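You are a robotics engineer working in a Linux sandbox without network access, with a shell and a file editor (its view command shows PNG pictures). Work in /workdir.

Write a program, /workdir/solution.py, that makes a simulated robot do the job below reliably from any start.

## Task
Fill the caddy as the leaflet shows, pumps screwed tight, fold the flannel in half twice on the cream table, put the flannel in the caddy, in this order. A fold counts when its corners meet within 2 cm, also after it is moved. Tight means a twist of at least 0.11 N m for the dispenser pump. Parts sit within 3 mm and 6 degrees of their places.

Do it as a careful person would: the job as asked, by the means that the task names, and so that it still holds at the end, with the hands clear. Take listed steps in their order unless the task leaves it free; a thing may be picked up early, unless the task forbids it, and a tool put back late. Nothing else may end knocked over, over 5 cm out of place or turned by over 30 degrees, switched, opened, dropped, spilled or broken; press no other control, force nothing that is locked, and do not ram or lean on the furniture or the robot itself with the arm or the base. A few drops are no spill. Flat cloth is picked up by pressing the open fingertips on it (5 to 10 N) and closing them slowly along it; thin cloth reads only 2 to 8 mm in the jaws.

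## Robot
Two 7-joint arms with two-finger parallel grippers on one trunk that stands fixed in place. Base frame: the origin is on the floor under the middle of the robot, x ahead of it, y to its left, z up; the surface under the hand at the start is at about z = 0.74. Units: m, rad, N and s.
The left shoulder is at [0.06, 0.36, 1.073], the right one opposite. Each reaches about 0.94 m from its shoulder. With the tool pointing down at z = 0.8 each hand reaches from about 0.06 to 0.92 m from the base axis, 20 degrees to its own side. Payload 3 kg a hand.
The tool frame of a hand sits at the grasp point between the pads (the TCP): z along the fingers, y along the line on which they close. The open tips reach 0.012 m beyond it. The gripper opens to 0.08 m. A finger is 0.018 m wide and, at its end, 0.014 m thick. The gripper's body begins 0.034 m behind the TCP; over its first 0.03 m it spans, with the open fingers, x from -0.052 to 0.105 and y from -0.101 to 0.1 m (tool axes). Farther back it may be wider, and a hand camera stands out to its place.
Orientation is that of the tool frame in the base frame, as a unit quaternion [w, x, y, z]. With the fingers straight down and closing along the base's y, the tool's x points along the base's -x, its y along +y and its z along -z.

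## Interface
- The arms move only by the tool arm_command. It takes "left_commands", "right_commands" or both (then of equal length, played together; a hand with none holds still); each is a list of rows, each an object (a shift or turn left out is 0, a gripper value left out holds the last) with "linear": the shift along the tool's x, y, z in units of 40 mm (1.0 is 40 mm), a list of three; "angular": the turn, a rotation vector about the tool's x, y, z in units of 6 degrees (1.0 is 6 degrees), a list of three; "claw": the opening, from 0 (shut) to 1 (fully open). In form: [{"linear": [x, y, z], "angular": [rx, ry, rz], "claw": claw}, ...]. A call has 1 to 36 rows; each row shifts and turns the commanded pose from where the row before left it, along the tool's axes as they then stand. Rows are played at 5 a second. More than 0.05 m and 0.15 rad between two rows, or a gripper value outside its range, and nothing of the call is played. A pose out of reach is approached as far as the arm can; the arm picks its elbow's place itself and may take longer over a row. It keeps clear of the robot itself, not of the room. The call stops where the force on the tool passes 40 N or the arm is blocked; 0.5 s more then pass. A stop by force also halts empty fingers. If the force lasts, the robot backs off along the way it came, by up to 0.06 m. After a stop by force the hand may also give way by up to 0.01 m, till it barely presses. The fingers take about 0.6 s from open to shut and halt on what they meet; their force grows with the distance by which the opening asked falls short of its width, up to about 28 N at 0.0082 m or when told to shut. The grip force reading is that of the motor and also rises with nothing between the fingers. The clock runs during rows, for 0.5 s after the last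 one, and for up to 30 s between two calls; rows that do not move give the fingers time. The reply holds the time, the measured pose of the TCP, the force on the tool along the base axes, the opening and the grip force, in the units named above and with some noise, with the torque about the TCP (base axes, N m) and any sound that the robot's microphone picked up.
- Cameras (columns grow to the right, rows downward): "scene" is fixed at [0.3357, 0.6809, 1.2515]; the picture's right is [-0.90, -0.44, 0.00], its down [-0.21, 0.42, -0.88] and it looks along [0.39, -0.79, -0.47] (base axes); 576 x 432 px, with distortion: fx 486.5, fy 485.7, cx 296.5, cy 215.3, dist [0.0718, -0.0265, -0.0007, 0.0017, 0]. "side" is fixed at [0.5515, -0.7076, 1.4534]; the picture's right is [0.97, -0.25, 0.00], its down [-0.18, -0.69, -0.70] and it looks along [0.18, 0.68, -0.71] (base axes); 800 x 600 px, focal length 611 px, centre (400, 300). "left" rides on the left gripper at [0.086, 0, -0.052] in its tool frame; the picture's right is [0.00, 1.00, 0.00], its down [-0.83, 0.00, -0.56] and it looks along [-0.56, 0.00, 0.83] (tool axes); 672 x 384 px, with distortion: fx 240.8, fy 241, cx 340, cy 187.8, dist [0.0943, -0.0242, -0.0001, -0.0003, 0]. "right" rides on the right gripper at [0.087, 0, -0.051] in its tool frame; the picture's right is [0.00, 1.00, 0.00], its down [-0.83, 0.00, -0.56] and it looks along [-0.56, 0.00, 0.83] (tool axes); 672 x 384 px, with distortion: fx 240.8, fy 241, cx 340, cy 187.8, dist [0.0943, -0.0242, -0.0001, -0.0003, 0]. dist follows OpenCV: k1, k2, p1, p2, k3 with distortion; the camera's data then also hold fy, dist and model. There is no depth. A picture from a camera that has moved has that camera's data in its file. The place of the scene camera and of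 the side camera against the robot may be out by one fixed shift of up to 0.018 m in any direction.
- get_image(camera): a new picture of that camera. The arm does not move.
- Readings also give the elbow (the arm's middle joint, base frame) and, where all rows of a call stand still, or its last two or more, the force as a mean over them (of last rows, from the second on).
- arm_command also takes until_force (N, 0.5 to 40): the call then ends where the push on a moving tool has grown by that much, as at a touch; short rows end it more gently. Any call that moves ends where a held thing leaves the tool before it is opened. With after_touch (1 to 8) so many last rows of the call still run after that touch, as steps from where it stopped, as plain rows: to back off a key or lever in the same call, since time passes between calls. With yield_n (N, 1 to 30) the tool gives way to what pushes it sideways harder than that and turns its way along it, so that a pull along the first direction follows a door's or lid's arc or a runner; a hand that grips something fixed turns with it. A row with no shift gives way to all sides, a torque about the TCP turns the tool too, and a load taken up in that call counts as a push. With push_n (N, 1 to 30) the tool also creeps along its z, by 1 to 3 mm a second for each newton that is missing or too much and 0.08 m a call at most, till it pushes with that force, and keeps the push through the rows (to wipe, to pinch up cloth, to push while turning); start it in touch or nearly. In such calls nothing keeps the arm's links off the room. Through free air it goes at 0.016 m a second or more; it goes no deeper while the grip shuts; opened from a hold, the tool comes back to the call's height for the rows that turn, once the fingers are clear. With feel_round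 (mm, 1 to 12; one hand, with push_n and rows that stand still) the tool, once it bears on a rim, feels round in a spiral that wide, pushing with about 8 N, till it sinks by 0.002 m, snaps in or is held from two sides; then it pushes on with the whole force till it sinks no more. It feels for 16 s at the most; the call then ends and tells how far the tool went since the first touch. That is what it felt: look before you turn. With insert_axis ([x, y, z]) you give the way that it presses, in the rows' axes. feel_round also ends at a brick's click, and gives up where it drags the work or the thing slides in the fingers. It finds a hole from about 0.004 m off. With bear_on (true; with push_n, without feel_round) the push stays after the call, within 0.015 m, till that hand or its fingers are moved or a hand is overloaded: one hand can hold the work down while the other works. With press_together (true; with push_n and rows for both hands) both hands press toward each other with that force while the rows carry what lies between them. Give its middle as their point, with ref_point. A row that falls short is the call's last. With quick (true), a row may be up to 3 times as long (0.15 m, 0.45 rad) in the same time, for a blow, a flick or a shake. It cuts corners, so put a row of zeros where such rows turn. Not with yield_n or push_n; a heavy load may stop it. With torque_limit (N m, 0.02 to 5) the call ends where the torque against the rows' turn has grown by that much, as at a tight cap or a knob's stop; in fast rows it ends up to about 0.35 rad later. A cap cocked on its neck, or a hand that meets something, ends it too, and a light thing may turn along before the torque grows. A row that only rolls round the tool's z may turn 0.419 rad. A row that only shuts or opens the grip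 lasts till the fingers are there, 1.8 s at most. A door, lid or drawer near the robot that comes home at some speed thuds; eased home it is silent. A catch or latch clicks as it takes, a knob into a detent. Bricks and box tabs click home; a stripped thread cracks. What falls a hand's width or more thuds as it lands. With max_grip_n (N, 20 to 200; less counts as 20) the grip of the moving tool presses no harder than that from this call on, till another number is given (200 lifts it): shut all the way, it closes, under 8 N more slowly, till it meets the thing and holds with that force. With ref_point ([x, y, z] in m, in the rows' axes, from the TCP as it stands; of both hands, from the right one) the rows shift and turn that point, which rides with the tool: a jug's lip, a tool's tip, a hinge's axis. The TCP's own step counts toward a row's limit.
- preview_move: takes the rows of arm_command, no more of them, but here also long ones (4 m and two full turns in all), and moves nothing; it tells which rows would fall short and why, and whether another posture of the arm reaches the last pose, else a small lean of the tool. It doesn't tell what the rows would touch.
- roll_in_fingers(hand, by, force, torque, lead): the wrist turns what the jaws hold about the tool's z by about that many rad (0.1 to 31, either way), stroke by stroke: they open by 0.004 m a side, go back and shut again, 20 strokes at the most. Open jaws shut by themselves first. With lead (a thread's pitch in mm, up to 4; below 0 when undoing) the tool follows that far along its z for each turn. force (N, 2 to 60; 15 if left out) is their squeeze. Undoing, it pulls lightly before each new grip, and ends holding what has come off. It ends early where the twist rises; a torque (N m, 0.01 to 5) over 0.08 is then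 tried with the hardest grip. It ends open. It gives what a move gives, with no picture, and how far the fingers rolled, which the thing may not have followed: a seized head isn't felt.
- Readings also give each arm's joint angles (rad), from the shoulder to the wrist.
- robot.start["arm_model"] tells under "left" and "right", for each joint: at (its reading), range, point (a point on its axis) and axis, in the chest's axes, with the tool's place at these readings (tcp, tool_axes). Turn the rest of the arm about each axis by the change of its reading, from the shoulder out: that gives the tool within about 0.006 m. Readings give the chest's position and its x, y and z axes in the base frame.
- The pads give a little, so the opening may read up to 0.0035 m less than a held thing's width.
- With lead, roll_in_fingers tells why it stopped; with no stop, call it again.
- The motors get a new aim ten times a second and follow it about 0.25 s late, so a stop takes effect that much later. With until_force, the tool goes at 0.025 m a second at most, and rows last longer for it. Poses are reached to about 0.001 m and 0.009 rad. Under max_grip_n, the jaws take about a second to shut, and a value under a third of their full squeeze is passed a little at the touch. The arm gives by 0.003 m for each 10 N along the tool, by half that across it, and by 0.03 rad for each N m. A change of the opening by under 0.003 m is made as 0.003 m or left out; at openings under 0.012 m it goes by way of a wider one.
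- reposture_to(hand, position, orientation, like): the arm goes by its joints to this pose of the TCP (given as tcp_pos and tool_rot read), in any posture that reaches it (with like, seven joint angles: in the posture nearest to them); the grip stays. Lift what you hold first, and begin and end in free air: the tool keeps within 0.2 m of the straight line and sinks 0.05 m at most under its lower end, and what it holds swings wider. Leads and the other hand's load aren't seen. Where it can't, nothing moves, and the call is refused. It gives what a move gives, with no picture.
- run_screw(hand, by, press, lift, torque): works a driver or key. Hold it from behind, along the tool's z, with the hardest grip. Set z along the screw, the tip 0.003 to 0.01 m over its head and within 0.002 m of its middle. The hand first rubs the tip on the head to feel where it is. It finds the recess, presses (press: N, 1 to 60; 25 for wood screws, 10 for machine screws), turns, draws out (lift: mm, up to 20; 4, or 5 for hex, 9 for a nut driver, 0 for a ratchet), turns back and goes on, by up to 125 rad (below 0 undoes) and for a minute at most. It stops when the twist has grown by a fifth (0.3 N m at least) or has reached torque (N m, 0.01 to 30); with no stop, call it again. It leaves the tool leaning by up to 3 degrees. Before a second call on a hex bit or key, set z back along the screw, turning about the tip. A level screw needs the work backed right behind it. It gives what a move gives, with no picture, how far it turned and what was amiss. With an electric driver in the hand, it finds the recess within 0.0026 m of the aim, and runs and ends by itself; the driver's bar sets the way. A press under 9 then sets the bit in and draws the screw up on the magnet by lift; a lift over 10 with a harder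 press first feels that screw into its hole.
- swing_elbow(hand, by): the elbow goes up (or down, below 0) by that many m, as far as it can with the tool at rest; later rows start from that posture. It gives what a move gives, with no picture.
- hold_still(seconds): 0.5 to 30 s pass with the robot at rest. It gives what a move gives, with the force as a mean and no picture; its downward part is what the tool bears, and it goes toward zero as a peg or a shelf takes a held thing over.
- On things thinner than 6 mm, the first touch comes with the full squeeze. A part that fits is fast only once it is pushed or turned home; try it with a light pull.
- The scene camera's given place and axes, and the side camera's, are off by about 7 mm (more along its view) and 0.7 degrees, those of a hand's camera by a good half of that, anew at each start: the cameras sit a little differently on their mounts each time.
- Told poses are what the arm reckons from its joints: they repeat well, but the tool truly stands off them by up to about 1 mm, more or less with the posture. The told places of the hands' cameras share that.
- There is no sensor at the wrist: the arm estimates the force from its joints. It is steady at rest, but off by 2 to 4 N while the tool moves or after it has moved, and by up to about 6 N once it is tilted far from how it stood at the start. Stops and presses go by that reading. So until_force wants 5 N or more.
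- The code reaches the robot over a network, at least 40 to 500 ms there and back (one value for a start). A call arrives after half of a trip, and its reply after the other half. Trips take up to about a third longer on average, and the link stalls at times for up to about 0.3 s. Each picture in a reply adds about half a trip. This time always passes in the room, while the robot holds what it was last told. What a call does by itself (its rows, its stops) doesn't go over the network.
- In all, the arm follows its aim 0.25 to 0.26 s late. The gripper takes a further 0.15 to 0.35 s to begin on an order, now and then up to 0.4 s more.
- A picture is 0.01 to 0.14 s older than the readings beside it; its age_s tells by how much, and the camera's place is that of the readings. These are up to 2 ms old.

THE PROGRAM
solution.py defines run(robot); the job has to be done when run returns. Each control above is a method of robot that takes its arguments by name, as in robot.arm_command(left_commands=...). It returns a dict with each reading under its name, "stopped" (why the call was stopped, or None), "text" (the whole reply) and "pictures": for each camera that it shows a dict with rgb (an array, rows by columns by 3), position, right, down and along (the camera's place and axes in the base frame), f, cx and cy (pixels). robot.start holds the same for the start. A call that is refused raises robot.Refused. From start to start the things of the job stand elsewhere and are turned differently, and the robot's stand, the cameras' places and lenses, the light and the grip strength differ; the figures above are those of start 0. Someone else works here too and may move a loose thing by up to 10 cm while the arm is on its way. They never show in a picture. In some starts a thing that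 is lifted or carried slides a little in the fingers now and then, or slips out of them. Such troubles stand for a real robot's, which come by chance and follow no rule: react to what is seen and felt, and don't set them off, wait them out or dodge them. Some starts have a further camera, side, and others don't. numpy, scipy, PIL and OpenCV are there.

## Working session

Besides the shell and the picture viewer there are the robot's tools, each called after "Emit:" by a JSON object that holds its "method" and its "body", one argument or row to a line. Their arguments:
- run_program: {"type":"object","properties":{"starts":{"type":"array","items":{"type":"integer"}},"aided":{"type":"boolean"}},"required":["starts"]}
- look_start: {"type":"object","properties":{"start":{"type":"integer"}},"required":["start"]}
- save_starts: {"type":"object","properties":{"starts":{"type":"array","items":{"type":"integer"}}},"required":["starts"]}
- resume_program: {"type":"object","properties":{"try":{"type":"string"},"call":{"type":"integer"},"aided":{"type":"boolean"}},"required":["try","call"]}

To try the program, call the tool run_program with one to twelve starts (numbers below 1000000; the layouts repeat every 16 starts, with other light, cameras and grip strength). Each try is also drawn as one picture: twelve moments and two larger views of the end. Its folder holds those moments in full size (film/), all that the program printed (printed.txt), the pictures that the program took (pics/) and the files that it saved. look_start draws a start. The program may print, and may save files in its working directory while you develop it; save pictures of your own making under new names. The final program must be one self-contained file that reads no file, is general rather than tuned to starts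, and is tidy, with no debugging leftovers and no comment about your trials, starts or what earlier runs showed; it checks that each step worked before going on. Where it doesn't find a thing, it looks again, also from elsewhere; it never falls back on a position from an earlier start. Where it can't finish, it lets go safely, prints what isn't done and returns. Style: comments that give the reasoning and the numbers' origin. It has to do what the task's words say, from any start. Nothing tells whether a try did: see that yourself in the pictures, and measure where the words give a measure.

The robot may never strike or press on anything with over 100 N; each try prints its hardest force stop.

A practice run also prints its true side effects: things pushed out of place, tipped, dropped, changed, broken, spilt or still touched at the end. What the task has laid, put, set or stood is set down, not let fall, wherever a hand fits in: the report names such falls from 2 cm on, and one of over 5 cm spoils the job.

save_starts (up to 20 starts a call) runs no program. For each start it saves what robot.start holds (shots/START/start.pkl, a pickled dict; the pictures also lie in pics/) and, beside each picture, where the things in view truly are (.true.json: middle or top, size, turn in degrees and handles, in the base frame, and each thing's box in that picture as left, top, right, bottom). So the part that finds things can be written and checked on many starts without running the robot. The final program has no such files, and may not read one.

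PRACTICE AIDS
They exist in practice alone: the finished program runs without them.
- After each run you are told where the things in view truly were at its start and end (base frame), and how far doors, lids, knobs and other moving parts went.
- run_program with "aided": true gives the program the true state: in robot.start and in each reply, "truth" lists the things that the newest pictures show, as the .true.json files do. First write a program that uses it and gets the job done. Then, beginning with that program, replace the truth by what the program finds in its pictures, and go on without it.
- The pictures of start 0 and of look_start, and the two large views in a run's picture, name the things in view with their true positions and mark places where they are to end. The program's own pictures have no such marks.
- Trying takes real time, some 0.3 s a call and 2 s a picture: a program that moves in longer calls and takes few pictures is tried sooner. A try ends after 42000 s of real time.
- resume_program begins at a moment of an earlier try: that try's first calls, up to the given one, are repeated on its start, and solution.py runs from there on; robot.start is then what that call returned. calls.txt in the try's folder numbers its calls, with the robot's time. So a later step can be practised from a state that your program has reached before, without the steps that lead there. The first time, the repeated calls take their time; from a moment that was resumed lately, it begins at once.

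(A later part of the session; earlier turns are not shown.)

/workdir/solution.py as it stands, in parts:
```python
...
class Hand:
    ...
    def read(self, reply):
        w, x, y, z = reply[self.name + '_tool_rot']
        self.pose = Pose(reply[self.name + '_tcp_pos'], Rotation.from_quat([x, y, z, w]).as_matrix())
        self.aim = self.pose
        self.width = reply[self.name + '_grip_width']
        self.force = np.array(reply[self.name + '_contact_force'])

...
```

```bash
cd /workdir && cat src/60_scene.py src/65_planning.py src/67_sliding.py
```

```text
# ---------------------------------------------------------------------------------------------
# Keeping track of the caddy and its parts
# ---------------------------------------------------------------------------------------------
# Spots to look at when a thing's place is unknown; together they cover what the right hand reaches.
SEARCH = [(0.66, -0.08), (0.66, -0.27), (0.66, -0.46), (0.82, -0.25), (0.8, -0.48), (0.78, 0.05)]
LEAFLET_X = 0.95      # the leaflet, printed in the parts' colours, stands farther off than this
ON_END, ON_SIDE, ON_FACE = np.eye(3), rotation([0, math.pi / 2, 0]), rotation([math.pi / 2, 0, 0])
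# How each may rest on a flat top. A fallen pump rolls on its collar till the spout touches.
ATTITUDES = {SOAP: (ON_END, ON_SIDE, ON_FACE), WASH: (ON_END, ON_SIDE), LOTION: (ON_END, ON_SIDE), HOLDER: (ON_END,),
             PUMP: (ON_SIDE @ yawed(27), ON_SIDE @ yawed(153))}
REST = {'left': Pose([0.5, 0.36, 1.03], tool()), 'right': Pose([0.5, -0.33, 1.03], tool(30))}


class Scene:
    """The rigid things, as last seen by the right hand's camera."""

    def __init__(self, hand):
        self.hand = hand
        self.things = [Thing(body) for body in (CADDY, SOAP, WASH, LOTION, HOLDER, PUMP, PUMP)]
        self.caddy, self.soap, self.wash, self.lotion, self.holder, *self.pumps = self.things
        self.home = None        # where the caddy stood before the robot moved it
        self.load = []          # what has been put in the caddy
        self.heaps = []         # the flannel, as something to keep clear of

    def known(self, *but):
        return [thing for thing in self.things if thing.pose is not None and thing not in but]

    def loose(self):
        return self.known(*self.load)

    def riders(self):
        """The caddy and all that stands in it."""
        return [thing for thing in self.known() if self.caddy.under(thing.middle)]

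    def shift_caddy(self, pose):
        shift = pose @ self.caddy.pose.inverse()
        for thing in self.riders():
            thing.pose = pose if thing is self.caddy else shift @ thing.pose

    def room(self, points, *but):
        """How near these points come to the table or to a thing on it."""
        middle = points.mean(0)
        return min([points[:, 2].min() - TABLE] + [thing.gap(points) for thing in self.known(*but) + self.heaps
                                                   if dist(middle[:2], thing.middle[:2]) < 0.35])

    def view(self, xy, yaw, distance=0.3):
        """Look at a spot from 30 degrees off the vertical: from straight above, gloss hides colours."""
        for tilt in range(30, 60, 5):
            pose = self.hand.overhead(viewpoint(at(xy, TABLE + 0.04), self.hand.outward(xy) + yaw, tilt, distance))
            if dist(pose.points(EYE)[:2], xy) < (distance + 0.03) * math.sin(math.radians(tilt)):
                break
        self.hand.travel(pose)
        return self.hand.look()

    def best_fit(self, thing, starts, shots, freedoms=(ON_TABLE,)):
        """Take the best of the poses to which these starts lead, if edges and colour bear it out."""
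        others, best = self.known(thing), (0.0, None)
        for start, ways in itertools.product(starts, freedoms):
            pose, share = align(thing.body, start, shots, others, ways=ways)
            colour = agreement(thing.body, pose, shots, others)
            # A fit that is free to tilt always does a little better, so it has to do clearly better.
            score = share + colour - 0.15 * (ways == ANY_WAY)
            if share > 0.5 and colour > 0.4 and score > best[0]:
                best = score, pose
        thing.pose = best[1] or thing.pose
        return best[1] is not None

    def confirm(self, thing, shots):
        """Whether the thing is still about where it was; its pose is refined."""
        return self.best_fit(thing, [thing.pose], shots)

    def spot(self, thing, shots):
        """Search these pictures for the thing. A part seen before may have fallen and lean on something."""
        body, others = thing.body, self.known(thing)
        starts = [thing.pose] * (thing.pose is not None)
        freedoms = (ON_TABLE, ANY_WAY) if starts and body.grips else (ON_TABLE,)
        for shot in shots:
            if body is CADDY:
                starts.append(spot_caddy(shot, others)[0])
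                continue
            free = shot.mask(body.colour) & shot.table_mask(0.03 if body is not HOLDER else 0.0)
            for other in others:
                if other.body.colour == body.colour:
                    free &= ~grown(shot.outline(other.pose.points(other.body.coloured)), 3)
            for blob in blobs(grown(free, 1), 120)[:3]:
                starts += [pose for pose in self.guess(shot, body, blob) if pose.p[0] < LEAFLET_X]
        return self.best_fit(thing, starts, shots, freedoms)

    def guess(self, shot, body, blob):
        """How the body may rest where this blob shows: on the table, in the caddy; a pump in a hole too."""
        in_caddy = self.caddy.under(shot.on_level(np.argwhere(blob).mean(0)[::-1], TABLE + RIM))
        found = guesses(shot, body, blob, ATTITUDES[body], TABLE + FLOOR * in_caddy)
        for collar in (HOLDER.size[2], FLOOR + LOOSE) if body is PUMP else ():
            found += guesses(shot, body, blob, [ON_END], TABLE + collar - TUBE)
        return found

    def locate(self, thing):
        """Find the thing in two pictures from different sides: where it was, else anywhere."""
        for xy in ([] if thing.pose is None else [thing.middle[:2]]) + SEARCH:
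            for _ in range(2):
                if not self.spot(thing, [self.view(xy, yaw) for yaw in (-35, 35)]):
                    break
                if dist(thing.middle[:2], xy) < 0.12:
                    return
                xy = thing.middle[:2]
        raise Trouble(f'the {thing.body.name} was not found')

    def relocate(self, thing):
        """Locate a thing anew. What stands in the caddy has moved with it."""
        before = thing.pose
        self.locate(thing)
        if thing is self.caddy:
            thing.pose, seen = before, thing.pose
            self.shift_caddy(seen)

    def missing(self, shot):
        """The things in whose place this picture shows bare table."""
        return [thing for thing in self.known() if agreement(thing.body, thing.pose, [shot], self.known(thing)) < -0.3]

    def calibrate(self):
        """Find the caddy and, from three sides of it, how the hand's camera truly sits on its mount."""
        hand, caddy = self.hand, self.caddy
        for xy in sorted(SEARCH, reverse=True):
            start, share = spot_caddy(self.view(xy, 0), [])
            if share > 0.3:
                shots = []
                for yaw in (70, 0, -70):
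                    hand.travel(viewpoint(start.points(CADDY.middle), yaw, 30, 0.28))
                    shots.append(hand.look())
                for pose in (start, start.turned(180)):
                    caddy.pose, share = align(CADDY, pose, shots, mount=hand.mount, reaches=(12, 8, 5, 3, 2.5, 2.5))
                    if share > 0.75:
                        self.home = caddy.pose
                        return
        raise Trouble('the caddy was not found')

    def survey(self):
        """Find all the parts: first along the table's near edge, then each one that is missing."""
        for xy in SEARCH[:3]:
            shots = [self.view(xy, yaw) for yaw in (-35, 35)]
            for thing in self.things:
                if thing.pose is None and self.spot(thing, shots) and dist(thing.middle[:2], xy) > 0.14:
                    thing.pose = None
        for thing in self.things:
            if thing.pose is None:
                self.locate(thing)

    def calibrate_by_caddy(self, hand):
        """The other camera's mount, from the caddy, whose place is known by now."""
        for _ in range(3):
            self.hand.travel(Pose([0.45, -0.5, 1.05], tool()))
            shots = []
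            for roll in (45, 0, -45):
                hand.travel(hand.overhead(viewpoint(self.caddy.middle, -50, 50, 0.44, roll)))
                shots.append(hand.look())
            hand.travel(REST[hand.name])
            if align(CADDY, self.caddy.pose, shots, self.known(self.caddy), ways=(), mount=hand.mount,
                     reaches=(9, 6, 4, 2.5, 2.5))[1] > 0.6:
                return
            hand.mount[:] = 0.0
            self.locate(self.caddy)
        raise Trouble('the two cameras do not agree on the caddy')


# ---------------------------------------------------------------------------------------------
# Planning grasps and ways
# ---------------------------------------------------------------------------------------------
HOVER = 0.05            # a grasp is approached from this far above, after a last look
LEAST_ROOM = 0.003      # about twice the error with which things are seen
GOOD_ROOM = 0.012
UPRIGHT_REACH = 0.77    # from the shoulder, with the fingers straight down and 12 mm to spare

Plan = collections.namedtuple('Plan', 'cost held width opening goal')


def tilt_of(pose):
    return math.degrees(math.acos(np.clip(-pose.R[2, 2], -1, 1)))


def along(start, poses):
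    """Poses along a route, some 15 mm or 6 degrees apart."""
    for end in poses:
        count = math.ceil(max(dist(start.p, end.p) / 0.015, start.angle_to(end) / 6, 1))
        yield from (start.between(end, k / count) for k in range(1, count + 1))
        start = end


def grasps(thing, most_lean):
    """Ways to take a thing with the pads flat on it: (pose of the hand, width between the pads)."""
    body, R = thing.body, thing.pose.R
    if body is PUMP:
        # The fingers keep off the spout of a standing pump, and take a lying one across its axis.
        ways = ([(heading(R[:, 0]) + turn, COLLAR) for turn in (0, -30, 30)] if thing.upright
                else [(heading(R[:, 2]) + 90, COLLAR)])
    else:
        ways = [(heading(R[:, k]), body.size[k]) for k in range(3) if abs(R[2, k]) < 0.2 and body.size[k] < 0.065]
    for (across, width), side, height in itertools.product(ways, (-90, 90), body.grips):
        p = thing.pose.points(UP * height) if width < 0.05 else thing.middle
        for lean in range(-most_lean, most_lean + 1, 10):
            yield Pose(at(p, max(p[2], TABLE + TIP + 0.007)), tool(across + side, lean)), width


def alike(body, pose):
    """All the poses in which the body takes up the same space as in this one."""
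    flips = [Pose([0, 0, 0], ON_END)] + [Pose(UP * body.size[2], ON_FACE @ ON_FACE)] * (body is SOAP)
    return [pose.turned(yaw) @ flip for yaw in np.arange(0, 360, body.symmetry) for flip in flips]


class Planner:
    """Tries out poses of the right hand against its reach and against the scene."""

    def __init__(self, scene):
        self.scene, self.hand = scene, scene.hand

    def room_at(self, pose, opening, *but):
        """The least room round the hand on its way down to a pose; none if that is out of reach."""
        steps = [pose.shifted(UP * HOVER * k) for k in (0, 0.5, 1, 1.6)]
        if tilt_of(pose) > 62 or not all(map(self.hand.reaches, steps)):
            return 0.0
        return min(self.scene.room(step.points(gripper(opening)), *but) for step in steps)

    def transfer(self, thing, goals, most_lean):
        """The best way to bring a thing to one of the goals, or None: upright, roomy, with little turning."""
        plans = []
        for grasp, width in grasps(thing, most_lean):
            held = grasp.inverse() @ thing.pose
            room, opening = max((min(self.room_at(grasp, width + play, thing), GOOD_ROOM) + play / 5, width + play)
                                for play in (0.01, 0.016, 0.024))
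            room -= (opening - width) / 5
            for goal in goals if room > LEAST_ROOM else ():
                put = goal @ held.inverse()
                least = min(room, self.room_at(put, width + 0.01, thing))
                if least > LEAST_ROOM:
                    twists = self.hand.twist(grasp), self.hand.twist(put)
                    cost = (tilt_of(grasp) + 1.5 * tilt_of(put) + 0.1 * np.abs(twists).sum()
                            + 3000 * (GOOD_ROOM - least) + 1000 * dist(held.points(thing.body.middle), 0.0))
                    plans.append(Plan(cost, held, width, opening, goal))
        return min(plans, key=lambda plan: plan.cost, default=None)

    def carry(self, thing, held, start, end):
        """The lowest route from one pose of the hand to another on which it and its load pass freely."""
        points = np.vstack([gripper(0.05), held.points(thing.body.skin)])
        for z in np.arange(max(start.p[2], end.p[2]), TABLE + 0.3, 0.008):
            route = [start.raised_to(z)] + self.hand.route(start.raised_to(z), end.raised_to(z))
            if all(self.scene.room(pose.points(points), thing) > 0.008 for pose in along(route[0], route)):
                return route + [end]
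        raise Trouble(f'there is no way for the {thing.body.name}')

    def set_aside(self, thing):
        """A way to stand a thing on the spot that is farthest from all else. For that the hand has to
        lean over a fallen thing's top; where it can't, the thing is first laid there, top sideways."""
        spots = [at(xy, TABLE + 0.02) for xy in itertools.product((0.62, 0.66, 0.7), np.arange(-0.6, 0.15, 0.03))
                 if dist(xy, self.hand.shoulder[:2]) < UPRIGHT_REACH - 0.03]
        others, R = self.scene.known(thing) + self.scene.heaps, thing.pose.R
        spot = max(spots, key=lambda p: min(other.gap(p[None]) for other in others))[:2]
        outward = self.hand.outward(spot)
        standing = [pose for turn in (0, 45, 90, 135) if thing.body is not PUMP
                    for pose in alike(thing.body, Pose.standing(*spot, outward + turn))]
        lying = [resting(thing.body, yawed(outward + turn - heading(R[:, 2])) @ R, spot, TABLE)
                 for turn in (60, 90, 120, -60) if not thing.upright]
        return self.transfer(thing, standing, 60) or self.transfer(thing, lying, 60)


# ---------------------------------------------------------------------------------------------
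# Planning slides. A pump is screwed with the fingers straight down, and the far pocket stands
# beyond that reach. So the caddy is slid nearer by one of its walls, and afterwards slid back.
# ---------------------------------------------------------------------------------------------
WALL_GRIP = 0.024       # the TCP's height on the caddy's wall: the tips stay 6 mm above its floor
WALL_OPENING = 0.024
MOST_PRYING = 0.03      # kg m: friction on more than this pries open pads 18 mm wide that press with 20 N
NEW_GRIP = 0.25         # taking hold anew takes as long as sliding so far
POCKETS = Pose.standing(POCKET_X, 0.0, 0.0, 0.0)
# Steps to the neighbours on the grid, and knight's moves: a grip allows only some 25 degrees of direction.
STEPS = ([step for step in itertools.product((-1, 0, 1), repeat=3) if any(step)]
         + [(x, y, 0) for x, y in itertools.product((-2, -1, 1, 2), repeat=2) if abs(x) != abs(y)])


class SlideSearch:
    """A search over a grid of the caddy's poses: its middle pocket's place (20 mm) and its yaw (10 degrees)."""

    def __init__(self, scene):
        self.scene, self.start = scene, scene.caddy.pose
        self.riders = scene.riders()
        self.walls = CADDY.skin[CADDY.skin[:, 2] > RIM / 2]
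        self.least = min(GOOD_ROOM, scene.room(self.start.points(self.walls), *self.riders) - 0.001)
        # The leaflet stands just behind the caddy, up to 6 degrees askew. Past LEAFLET_X the caddy
        # keeps in front of any such line that clears where it has stood.
        stood = np.vstack([pose.points(self.walls) for pose in (scene.home, self.start)])
        self.ys = np.arange(TOP[2], TOP[3], 0.01)
        lines = stood[:, 0] + 0.005 - 0.1 * np.abs(self.ys[:, None] - stood[:, 1])
        self.backs = np.maximum(lines.max(1), LEAFLET_X)

    def wall_grips(self):
        """Grips on the caddy's walls, in its own frame, that have room beside what stands in it."""
        spots = ([((x, -0.095), 90) for x in (-0.04, 0.0, 0.05)] + [((0.127, y), 0) for y in (-0.06, 0.0, 0.06)]
                 + [((x, y), 0) for x in (-0.1255, -0.0672) for y in (-POCKET_Y, POCKET_Y)])
        grips = [Pose(at(xy, WALL_GRIP + abs(lean) * 1e-4), tool(across + side, lean))
                 for lean, (xy, across), side in itertools.product((0, 15, -15, 30, -30), spots, (-90, 90))]
        return [grip for grip in grips if all(
            thing.gap((self.start @ grip).points(gripper(WALL_OPENING)) + UP * above) > LEAST_ROOM
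            for thing in self.riders for above in (0.0, HOVER / 2, HOVER))]

    @functools.lru_cache(maxsize=4096)
    def pose(self, node):
        return (self.start @ POCKETS).shifted(at(node, 0.0) * 0.02).turned(10 * node[2]) @ POCKETS.inverse()

    @functools.lru_cache(maxsize=4096)
    def free(self, node):
        pose, home = self.pose(node), self.scene.home
        points = pose.points(self.walls)
        return (np.all(points[:, 0] < np.interp(points[:, 1], self.ys, self.backs)) and points[:, 0].min() > TOP[0] - 0.02
                and abs(pose.p[1] - home.p[1] - 0.08) < 0.2 and pose.angle_to(home) < 65
                and self.scene.room(points, *self.riders) > self.least)

    def holds(self, node, grip):
        pose = self.pose(node) @ grip
        return (self.scene.hand.reaches(pose) and self.scene.hand.reaches(pose.shifted(UP * HOVER))
                and self.scene.room(pose.points(gripper(WALL_OPENING)), *self.riders) > 2 * LEAST_ROOM)

    @functools.lru_cache(maxsize=4096)
    def steps(self, turns, grip):
        """The steps from this yaw on which the table's friction doesn't pry the grip open, with their effort.

        The caddy weighs about 0.3 kg and each part 0.15 kg; the weight is spread about 0.09 m round
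        its centre. Friction is shared between shift and turn in the ratio of the two.
        """
        load = 0.15 * sum(thing.body not in (CADDY, PUMP) for thing in self.riders)
        centre, spread, found = POCKETS.p * load / (0.3 + load), 0.09, []
        for x, y, turn in STEPS:
            shift = self.pose((0, 0, turns)).local(self.pose((x, y, turns + turn)).points(centre)) - centre
            arc = spread * math.radians(10 * turn)
            way = math.hypot(np.linalg.norm(shift), arc)
            prying = (0.3 + load) * abs(spread * arc + np.cross(centre - grip.p, shift)[2]) / way
            found += [((x, y, turn), way * (1 + prying / MOST_PRYING / 2))] * int(prying < MOST_PRYING)
        return found

    def routes(self, penalty):
        """Lists of legs (grip, poses), by rising effort plus penalty(last pose), both in m."""
        grips, queue, done, order = self.wall_grips(), [], set(), itertools.count()

        def push(effort, node, grip, path):
            if (node, grip) not in done:
                heapq.heappush(queue, (effort, next(order), node, grip, path))

        push(0.0, (0, 0, 0), None, [])
        while queue and queue[0][0] < math.inf:
            effort, _, node, grip, path = heapq.heappop(queue)
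            if node is None:
                yield [(grip, [self.pose(node) for _, node in leg]) for grip, leg in itertools.groupby(path, lambda s: s[0])]
            elif (node, grip) not in done:
                done.add((node, grip))
                if grip is None:
                    push(effort + penalty(self.pose(node)), None, None, path)
                    for grip in grips:
                        push(effort + NEW_GRIP + tilt_of(grip) / 300, node, grip, path)
                elif self.free(node) and self.holds(node, grip):
                    push(effort, node, None, path)
                    for step, cost in self.steps(node[2], grip):
                        after = tuple(a + b for a, b in zip(node, step))
                        if max(map(abs, step)) < 2 or self.free(tuple(np.add(node, after) / 2)):
                            push(effort + cost, after, grip, path + [(grip, after)])
```

```bash
cd /workdir && cat src/70_filling.py
```

```text
# ---------------------------------------------------------------------------------------------
# Filling the caddy
# ---------------------------------------------------------------------------------------------
LEAD = 0.003                                      # the thread's pitch
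THREAD = (LOOSE - TIGHT) / LEAD * 2 * math.pi     # rad: three whole turns, so the spout ends as it began
TWIST = 0.2                                       # N m: well over the 0.11 asked for, as the arm only estimates it
# Where a part lands on a rim, it is tried again so far beside (in the hand's axes).
PROBES = np.array([(0, 0), (0, 0), (2, 0), (-2, 0), (0, 2), (0, -2), (3.5, 0), (-3.5, 0)]) / 1000

Load = collections.namedtuple('Load', 'thing held width origin')


def misfit(thing, place):
    """How far a thing is from a place: (m, degrees)."""
    return (dist(thing.middle, place.points(thing.body.middle)),
            min(thing.pose.angle_to(pose) for pose in alike(thing.body, place)))


class Filling:
    """The leaflet's steps, done by the right hand."""

    def __init__(self, arms, scene):
        self.arms, self.scene, self.hand = arms, scene, scene.hand
        self.planner = Planner(scene)
        self.carried = None       # the Load in the hand
        self.doubts = set()       # things to be located again after a trouble
        self.pockets = {scene.soap: 0.0, scene.wash: -POCKET_Y, scene.lotion: POCKET_Y}

    def pocket(self, part):
        return self.scene.caddy.pose @ Pose.standing(POCKET_X, self.pockets[part], 0.0, FLOOR)

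    def neck(self, bottle, height):
        """A pump's place on a bottle. The leaflet has the spouts toward the caddy's front."""
        return Pose(bottle.pose.points(UP * height), self.scene.caddy.pose.R)

    def check(self, *things):
        """One look: these things must be where they were thought to be, and no other one gone."""
        scene, shot = self.scene, self.hand.look()
        before = [thing.pose for thing in things]
        gone = [thing for thing, pose in zip(things, before)
                if not scene.confirm(thing, [shot]) or misfit(thing, pose)[0] > 0.008]
        for thing, pose in zip(things, before) if gone else ():
            thing.pose = pose
        gone += [thing for thing in scene.missing(shot) if not self.carried or thing is not self.carried.thing]
        if gone:
            self.doubts.update(gone)
            raise Trouble(f'the {gone[0].body.name} is not where it was')
        return shot

    def descend(self, pose, force):
        """Go down slowly, stopping at a touch. One stop may be the force estimate's own noise."""
        for _ in range(2):
            if self.hand.move(pose, speed=0.025, settle=1, until_force=force):
                return True
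            if self.hand.pose.p[2] - pose.p[2] < 0.008:
                break
        return False

    def grasp(self, thing, held, opening, width):
        """Close the fingers on a thing so that it has the pose `held` in the hand."""
        hand = self.hand
        hand.travel((thing.pose @ held.inverse()).shifted(UP * HOVER), opening)
        self.check(thing)
        self.doubts.add(thing)
        pose = thing.pose @ held.inverse()
        if not self.descend(pose, 8):
            self.doubts.update(self.scene.loose())
            raise Trouble(f'the hand met something on its way to the {thing.body.name}')
        hand.grip(0.0)
        if abs(hand.width - width) > 0.0045:
            hand.grip(opening)
            raise Trouble(f'the fingers missed the {thing.body.name}')
        # The pads centre the thing and square it; the hand's own small miss stays in the other two axes.
        return held.shifted(hand.pose.local(pose.p) * [1, 0, 1])

    def follow(self, arrived=True):
        """After a move with something in the hand: is it still there, and where is it now?"""
        thing = self.carried.thing
        thing.pose = self.hand.pose @ self.carried.held
        if self.hand.width < self.carried.width - 0.007:
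            self.carried, thing.pose = None, resting(thing.body, thing.pose.R, thing.middle[:2], TABLE)
            self.doubts.update(self.scene.loose())
            raise Trouble(f'the {thing.body.name} slipped out of the fingers')
        self.arms.insist(arrived)

    def refit_in_hand(self, shot):
        """Follow a slide in the fingers. One picture can't well tell sinking from other shifts, so
        a plain sinking is preferred; a change under 2.5 mm is within the fit's own error."""
        thing, held = self.carried[:2]
        fits = []
        for frame, ways, bonus in ((None, (2,), 0.2), (self.hand.pose, IN_JAWS, 0.0)):
            for sunk in (0.0, 0.006, 0.012):
                pose, share = align(thing.body, thing.pose.shifted(-UP * sunk), [shot], self.scene.known(thing),
                                    frame, ways, reaches=(10, 6, 4, 2.5))
                fits += [(share + bonus - 5 * sunk, pose)] * (share > 0.55)
        pose = max(fits, key=lambda fit: fit[0], default=(0, thing.pose))[1]
        if np.abs(pose.points(thing.body.corners) - thing.pose.points(thing.body.corners)).max() > 0.0025:
            seen = self.hand.pose.inverse() @ pose
            self.carried = self.carried._replace(held=seen.shifted([0.0, held.p[1] - seen.p[1], 0.0]))
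            self.follow()

    def move_to(self, thing, plan, place, bases, depth):
        """Carry a thing to place(), which depends on the things `bases`, and lower it `depth` into there."""
        hand = self.hand
        variant = place().inverse() @ plan.goal
        self.carried = Load(thing, self.grasp(thing, plan.held, plan.opening, plan.width), plan.width, thing.pose)

        def hand_pose(above):
            return (place() @ variant @ self.carried.held.inverse()).shifted(UP * above)

        route = self.planner.carry(thing, self.carried.held, hand.pose, hand_pose(depth + 0.014))
        self.follow(hand.move(route[0], speed=0.08))
        self.follow(hand.move(*route[1:], speed=0.14, turn=6, settle=2))
        for probe in PROBES:
            self.refit_in_hand(self.check(*bases))
            aside = at(towards(hand.pose.yaw) * probe[0] + towards(hand.pose.yaw + 90) * probe[1], 0.0)
            self.follow(hand.move(hand_pose(depth + 0.01).shifted(aside), speed=0.04, turn=3, settle=1))
            self.descend(hand_pose(-0.005).shifted(aside), 6)
            self.follow()
            if hand.pose.p[2] - hand_pose(0.0).p[2] < 0.009:
                return
            self.follow(hand.move(hand_pose(depth + 0.014), speed=0.06, settle=2))
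        raise Trouble(f'the {thing.body.name} does not go into its place')

    def release(self, pose):
        """Let go of the load, which is taken to stand at this pose."""
        self.hand.grip(self.carried.width + 0.01)
        self.carried.thing.pose, self.carried = pose, None

    def set_back(self):
        """Stand what is in the hand, if anything, where it came from."""
        if self.carried:
            thing, held, _, origin = self.carried
            pose = origin @ held.inverse()
            try:
                self.hand.move(*self.planner.carry(thing, held, self.hand.pose, pose.shifted(UP * 0.012)), speed=0.08)
                self.descend(pose.shifted(-UP * 0.004), 6)
            finally:
                self.release(origin)

    def recover(self):
        self.set_back()
        for thing in sorted(self.doubts, key=self.scene.things.index):
            self.scene.relocate(thing)
            self.doubts.remove(thing)

    def slide(self, grip, poses):
        """Slide the caddy over the table by one of its walls. Tells whether it was then seen at the end."""
        scene, hand = self.scene, self.hand
        self.grasp(scene.caddy, grip.inverse(), WALL_OPENING, 0.007)
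        hand.move(*[(pose @ grip).raised_to(hand.pose.p[2]) for pose in poses], speed=0.07, turn=3, settle=1)
        reached = hand.pose @ grip.inverse()
        scene.shift_caddy(Pose.standing(*reached.xy, reached.yaw))
        hand.grip(WALL_OPENING)
        self.recover()
        return dist(scene.caddy.pose.p, poses[-1].p) < 0.008 and scene.caddy.pose.angle_to(poses[-1]) < 4

    def bring_within_reach(self, part, works):
        """Slide the caddy to where works() holds and this part's pocket is in upright reach; if it
        can be, the pockets that take pumps too. Tells whether there was such a place."""
        scene, start = self.scene, self.scene.caddy.pose

        def beyond(pose):
            return np.array([max(dist(pose.points([POCKET_X, y, 0.0])[:2], self.hand.shoulder[:2]) - UPRIGHT_REACH, 0.0)
                             for y in (self.pockets[part], -POCKET_Y, POCKET_Y)])

        def penalty(pose):
            over = beyond(pose)
            return over @ [20, 3, 3] + NEW_GRIP * over.any() if over[0] < 0.6 * beyond(start)[0] else math.inf

        for legs in itertools.islice(SlideSearch(scene).routes(penalty), 12 if beyond(start)[0] else 0):
            scene.shift_caddy(legs[-1][1][-1])
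            good = works()
            scene.shift_caddy(start)
            if good:
                all(self.slide(*leg) for leg in legs)
                return True
        return False

    def set_aside(self, thing):
        """Move a loose part to a free spot, where it can be taken from any side."""
        plan = self.planner.set_aside(thing)
        if plan:
            self.move_to(thing, plan, lambda: plan.goal, [], 0.0)
            self.release(plan.goal)
            self.recover()
        return plan is not None

    def plan(self, thing, place, part):
        """A way to bring a thing to place(), which is over the pocket of `part`, with the fingers
        nearly upright; for that the caddy is brought nearer. Failing that the fingers lean more, or
        the thing itself or its neighbours are set aside. A pump taken so is gripped anew on its bottle."""
        def upright():
            return thing.upright and self.planner.transfer(thing, alike(thing.body, place()), 20 * (thing.body is not PUMP))

        def leaning():
            if thing.body is PUMP:
                return self.planner.transfer(thing, [place().turned(yaw) for yaw in range(0, 360, 30)], 60)
            return self.planner.transfer(thing, alike(thing.body, place()), 40)

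        movable = sorted((other for other in self.scene.loose() if other in self.pockets or not other.upright),
                         key=lambda other: dist(other.middle, thing.middle))
        for _ in range(8):
            plan = upright()
            if not plan and (self.bring_within_reach(part, upright) or self.bring_within_reach(part, leaning)):
                continue
            plan = plan or leaning()
            if plan:
                return plan
            moved = next(filter(self.set_aside, movable), None)
            if moved is None:
                break
            movable.remove(moved)
        raise Trouble(f'the {thing.body.name} cannot be taken where it is')

    def look_over(self, thing, place, *bases):
        """Lift the hand off a thing, and tell how far that is from place()."""
        self.hand.travel(self.hand.overhead(self.hand.pose))
        self.check(*bases, thing)
        return misfit(thing, place())

    def put_in(self, part):
        def place():
            return self.pocket(part)

        for _ in range(2):
            if not part.upright:
                self.set_aside(part)
        off, turned = misfit(part, place())
        if off > 0.004 or turned > 8:
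            self.move_to(part, self.plan(part, place, part), place, [self.scene.caddy], RIM - FLOOR)
            self.release(place())
            off, turned = self.look_over(part, place, self.scene.caddy)
        # The pocket's play is within the 3 mm and 6 degrees allowed; the rest is the look's own error.
        if off > 0.004 or turned > 8:
            raise Trouble(f'the {part.body.name} does not sit in its pocket')
        self.scene.load.append(part)
        self.doubts.clear()

    def screw(self, by, **options):
        """Roll the pump so far (rad), or till it is tight or off. One call lasts a minute at most."""
        rolled = 0.0
        for _ in range(3):
            reply = self.arms.call('roll_in_fingers', hand=self.hand.name, by=math.copysign(abs(by) - rolled, by),
                                   force=15, lead=math.copysign(LEAD * 1000, by), **options)
            rolled += abs(reply['fingers rolled'])
            if self.arms.stopped or rolled > abs(by) - 0.5:
                break
        return rolled

    def fit_pump(self, bottle):
        scene, hand = self.scene, self.hand
        pump = min((pump for pump in scene.pumps if pump not in scene.load),
                   key=lambda pump: (not pump.upright, dist(pump.middle, bottle.middle)))

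        def place():
            return self.neck(bottle, LOOSE)

        self.move_to(pump, self.plan(pump, place, bottle), place, [scene.caddy, bottle], TUBE)
        # The wrist rolls about its own axis, so pump and hand must both stand square on the neck.
        square = (pump.pose.p[2] - place().p[2] < 0.0022 and dist(self.carried.held.xy, 0.0) < 0.002
                  and tilt_of(hand.pose) < 2 and misfit(pump, place())[1] < 5)
        if not square:
            self.release(Pose(place().p, pump.pose.R))
            raise Trouble('the pump has to be gripped anew')
        self.carried = None
        rolled = self.screw(THREAD + 9, torque=TWIST)
        if 'twist' not in (self.arms.stopped or '') or rolled < THREAD - 4:
            self.screw(-min(rolled, THREAD) - 3)
            hand.grip(COLLAR + 0.016)
            pump.pose = place()
            raise Trouble('the pump did not run down its thread')
        pump.pose = self.neck(bottle, TIGHT)
        scene.load.append(pump)
        self.doubts.clear()

    def put_back(self):
        """Slide the caddy home, well within the 5 cm and 30 degrees allowed. The fold needs room
        beside the bottles, so it may end a little to the right."""
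        home = self.scene.home

        def penalty(pose):
            intrusion = max(pose.points([POCKET_X, -POCKET_Y, 0.0])[1] + 0.13, 0.0)
            off, turned = dist(pose.p, home.p), pose.angle_to(home)
            return 6 * intrusion + 3 * off + turned / 150 + 10 * max(off - 0.03, 0.0) + (off > 0.04 or turned > 18)

        for _ in range(4):
            if all(self.slide(*leg) for leg in next(SlideSearch(self.scene).routes(penalty))):
                break
        if dist(self.scene.caddy.pose.p, home.p) > 0.048 or self.scene.caddy.pose.angle_to(home) > 28:
            print('The caddy could not be slid all the way back.')
```

```bash
cd /workdir && cat src/[0-9]*.py dev/spy.py dev/r3.py > solution.py && python3 -c "import ast;ast.parse(open('solution.py').read())"
```

```text
(no output)
```

Emit:
{"method": "run_program", "body": {
  "starts": [100,101],
  "aided": true
}}

```text
start 100: the program ran to its end; ended at 343 s after 169 calls; force stops 0; side effects: none; picture: runs/015_start100/film.png
truly, at the start (base frame, m): caddy middle [0.851, -0.329, 0.755], turned -92.0 degrees; hand wash bottle middle [0.633, -0.181, 0.789], turned -79.0 degrees; hand lotion bottle middle [0.636, -0.295, 0.789], turned -102.0 degrees; soap bar middle [0.705, -0.157, 0.771], turned 8.0 degrees; dispenser pump middle [0.639, -0.427, 0.805], turned -108.0 degrees; dispenser pump middle [0.62, -0.484, 0.805], turned -108.0 degrees; flannel middle [0.765, 0.273, 0.761], its own corners [[0.864, 0.296, 0.744], [0.808, 0.173, 0.743], [0.818, 0.22, 0.769], [0.692, 0.39, 0.743]], 31% lying open; cream table top [0.915, -0.02, 0.74], turned -90.0 degrees; caddy top [0.85, -0.36, 0.746], turned -92.0 degrees; pump holder middle [0.636, -0.457, 0.777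], turned -108.0 degrees
truly, at the end (base frame, m): caddy middle [0.807, -0.405, 0.755], turned -73.0 degrees; hand wash bottle middle [0.633, -0.181, 0.789], turned -79.0 degrees; hand lotion bottle middle [0.636, -0.295, 0.789], turned -102.0 degrees; soap bar middle [0.704, -0.159, 0.771], turned 9.0 degrees; dispenser pump middle [0.639, -0.427, 0.805], turned -108.0 degrees; dispenser pump middle [0.62, -0.484, 0.805], turned -108.0 degrees; flannel middle [0.765, 0.273, 0.761], its own corners [[0.864, 0.296, 0.744], [0.808, 0.173, 0.743], [0.818, 0.22, 0.769], [0.692, 0.39, 0.743]], 31% lying open; cream table top [0.915, -0.02, 0.74], turned -90.0 degrees; caddy top [0.816, -0.434, 0.746], turned -73.0 degrees; pump holder middle [0.636, -0.457, 0.777], turned -108.0 degrees
Trying again: the caddy is not where it was
Trying again: the caddy is not where it was
Trying again: the caddy is not where it was
Trying again: the caddy is not where it was
Trying again: the caddy is not where it was
Trying again: the caddy is not where it was
Stopped: the caddy is not where it was. Not done: put the soap in its pocket; put the hand wash in its pocket; put the hand lotion in its pocket; screw a pump onto the hand lotion; screw a pump onto the hand wash; slide the caddy back; fold the flannel twice; lay the flannel in the caddy; see it lie neatly there
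[] 1378 343.0

start 101: the program ran to its end; ended at 385 s after 206 calls; force stops 0; side effects: none; picture: runs/015_start101/film.png
truly, at the start (base frame, m): caddy middle [0.816, -0.211, 0.755], turned -87.0 degrees; hand wash bottle middle [0.613, -0.192, 0.789], turned -92.0 degrees; hand lotion bottle middle [0.647, -0.305, 0.789], turned -75.0 degrees; soap bar middle [0.597, -0.13, 0.771], turned 3.0 degrees; dispenser pump middle [0.677, -0.401, 0.805], turned -122.0 degrees; dispenser pump middle [0.645, -0.451, 0.805], turned -122.0 degrees; flannel middle [0.765, 0.273, 0.761], its own corners [[0.864, 0.296, 0.744], [0.808, 0.173, 0.743], [0.818, 0.22, 0.769], [0.692, 0.39, 0.743]], 31% lying open; cream table top [0.915, -0.02, 0.74], turned -90.0 degrees; caddy top [0.818, -0.242, 0.746], turned -87.0 degrees; pump holder middle [0.667, -0.43, 0.777], turned -122.0 degrees
truly, at the end (base frame, m): caddy middle [0.675, -0.128, 0.755], turned -98.0 degrees; hand wash bottle middle [0.62, -0.024, 0.795], turned -98.0 degrees; hand lotion bottle middle [0.756, -0.043, 0.795], turned -8.0 degrees; soap bar middle [0.689, -0.034, 0.777], turned 82.0 degrees; dispenser pump middle [0.751, -0.048, 0.831], turned -39.0 degrees; dispenser pump middle [0.645, -0.451, 0.805], turned -122.0 degrees; flannel middle [0.765, 0.273, 0.761], its own corners [[0.864, 0.296, 0.744], [0.808, 0.173, 0.743], [0.818, 0.22, 0.769], [0.692, 0.39, 0.743]], 31% lying open; cream table top [0.915, -0.02, 0.74], turned -90.0 degrees; caddy top [0.671, -0.159, 0.746], turned -98.0 degrees; pump holder middle [0.667, -0.43, 0.777], turned -122.0 degrees
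Trying again: the pump has to be gripped anew
Trying again: the caddy is not where it was
Trying again: the caddy is not where it was
Trying again: the caddy is not where it was
Trying again: the caddy is not where it was
Trying again: the caddy is not where it was
Stopped: the pump has to be gripped anew. Not done: screw a pump onto the hand lotion; screw a pump onto the hand wash; slide the caddy back; fold the flannel twice; lay the flannel in the caddy; see it lie neatly there
[] 1651 385.2
```

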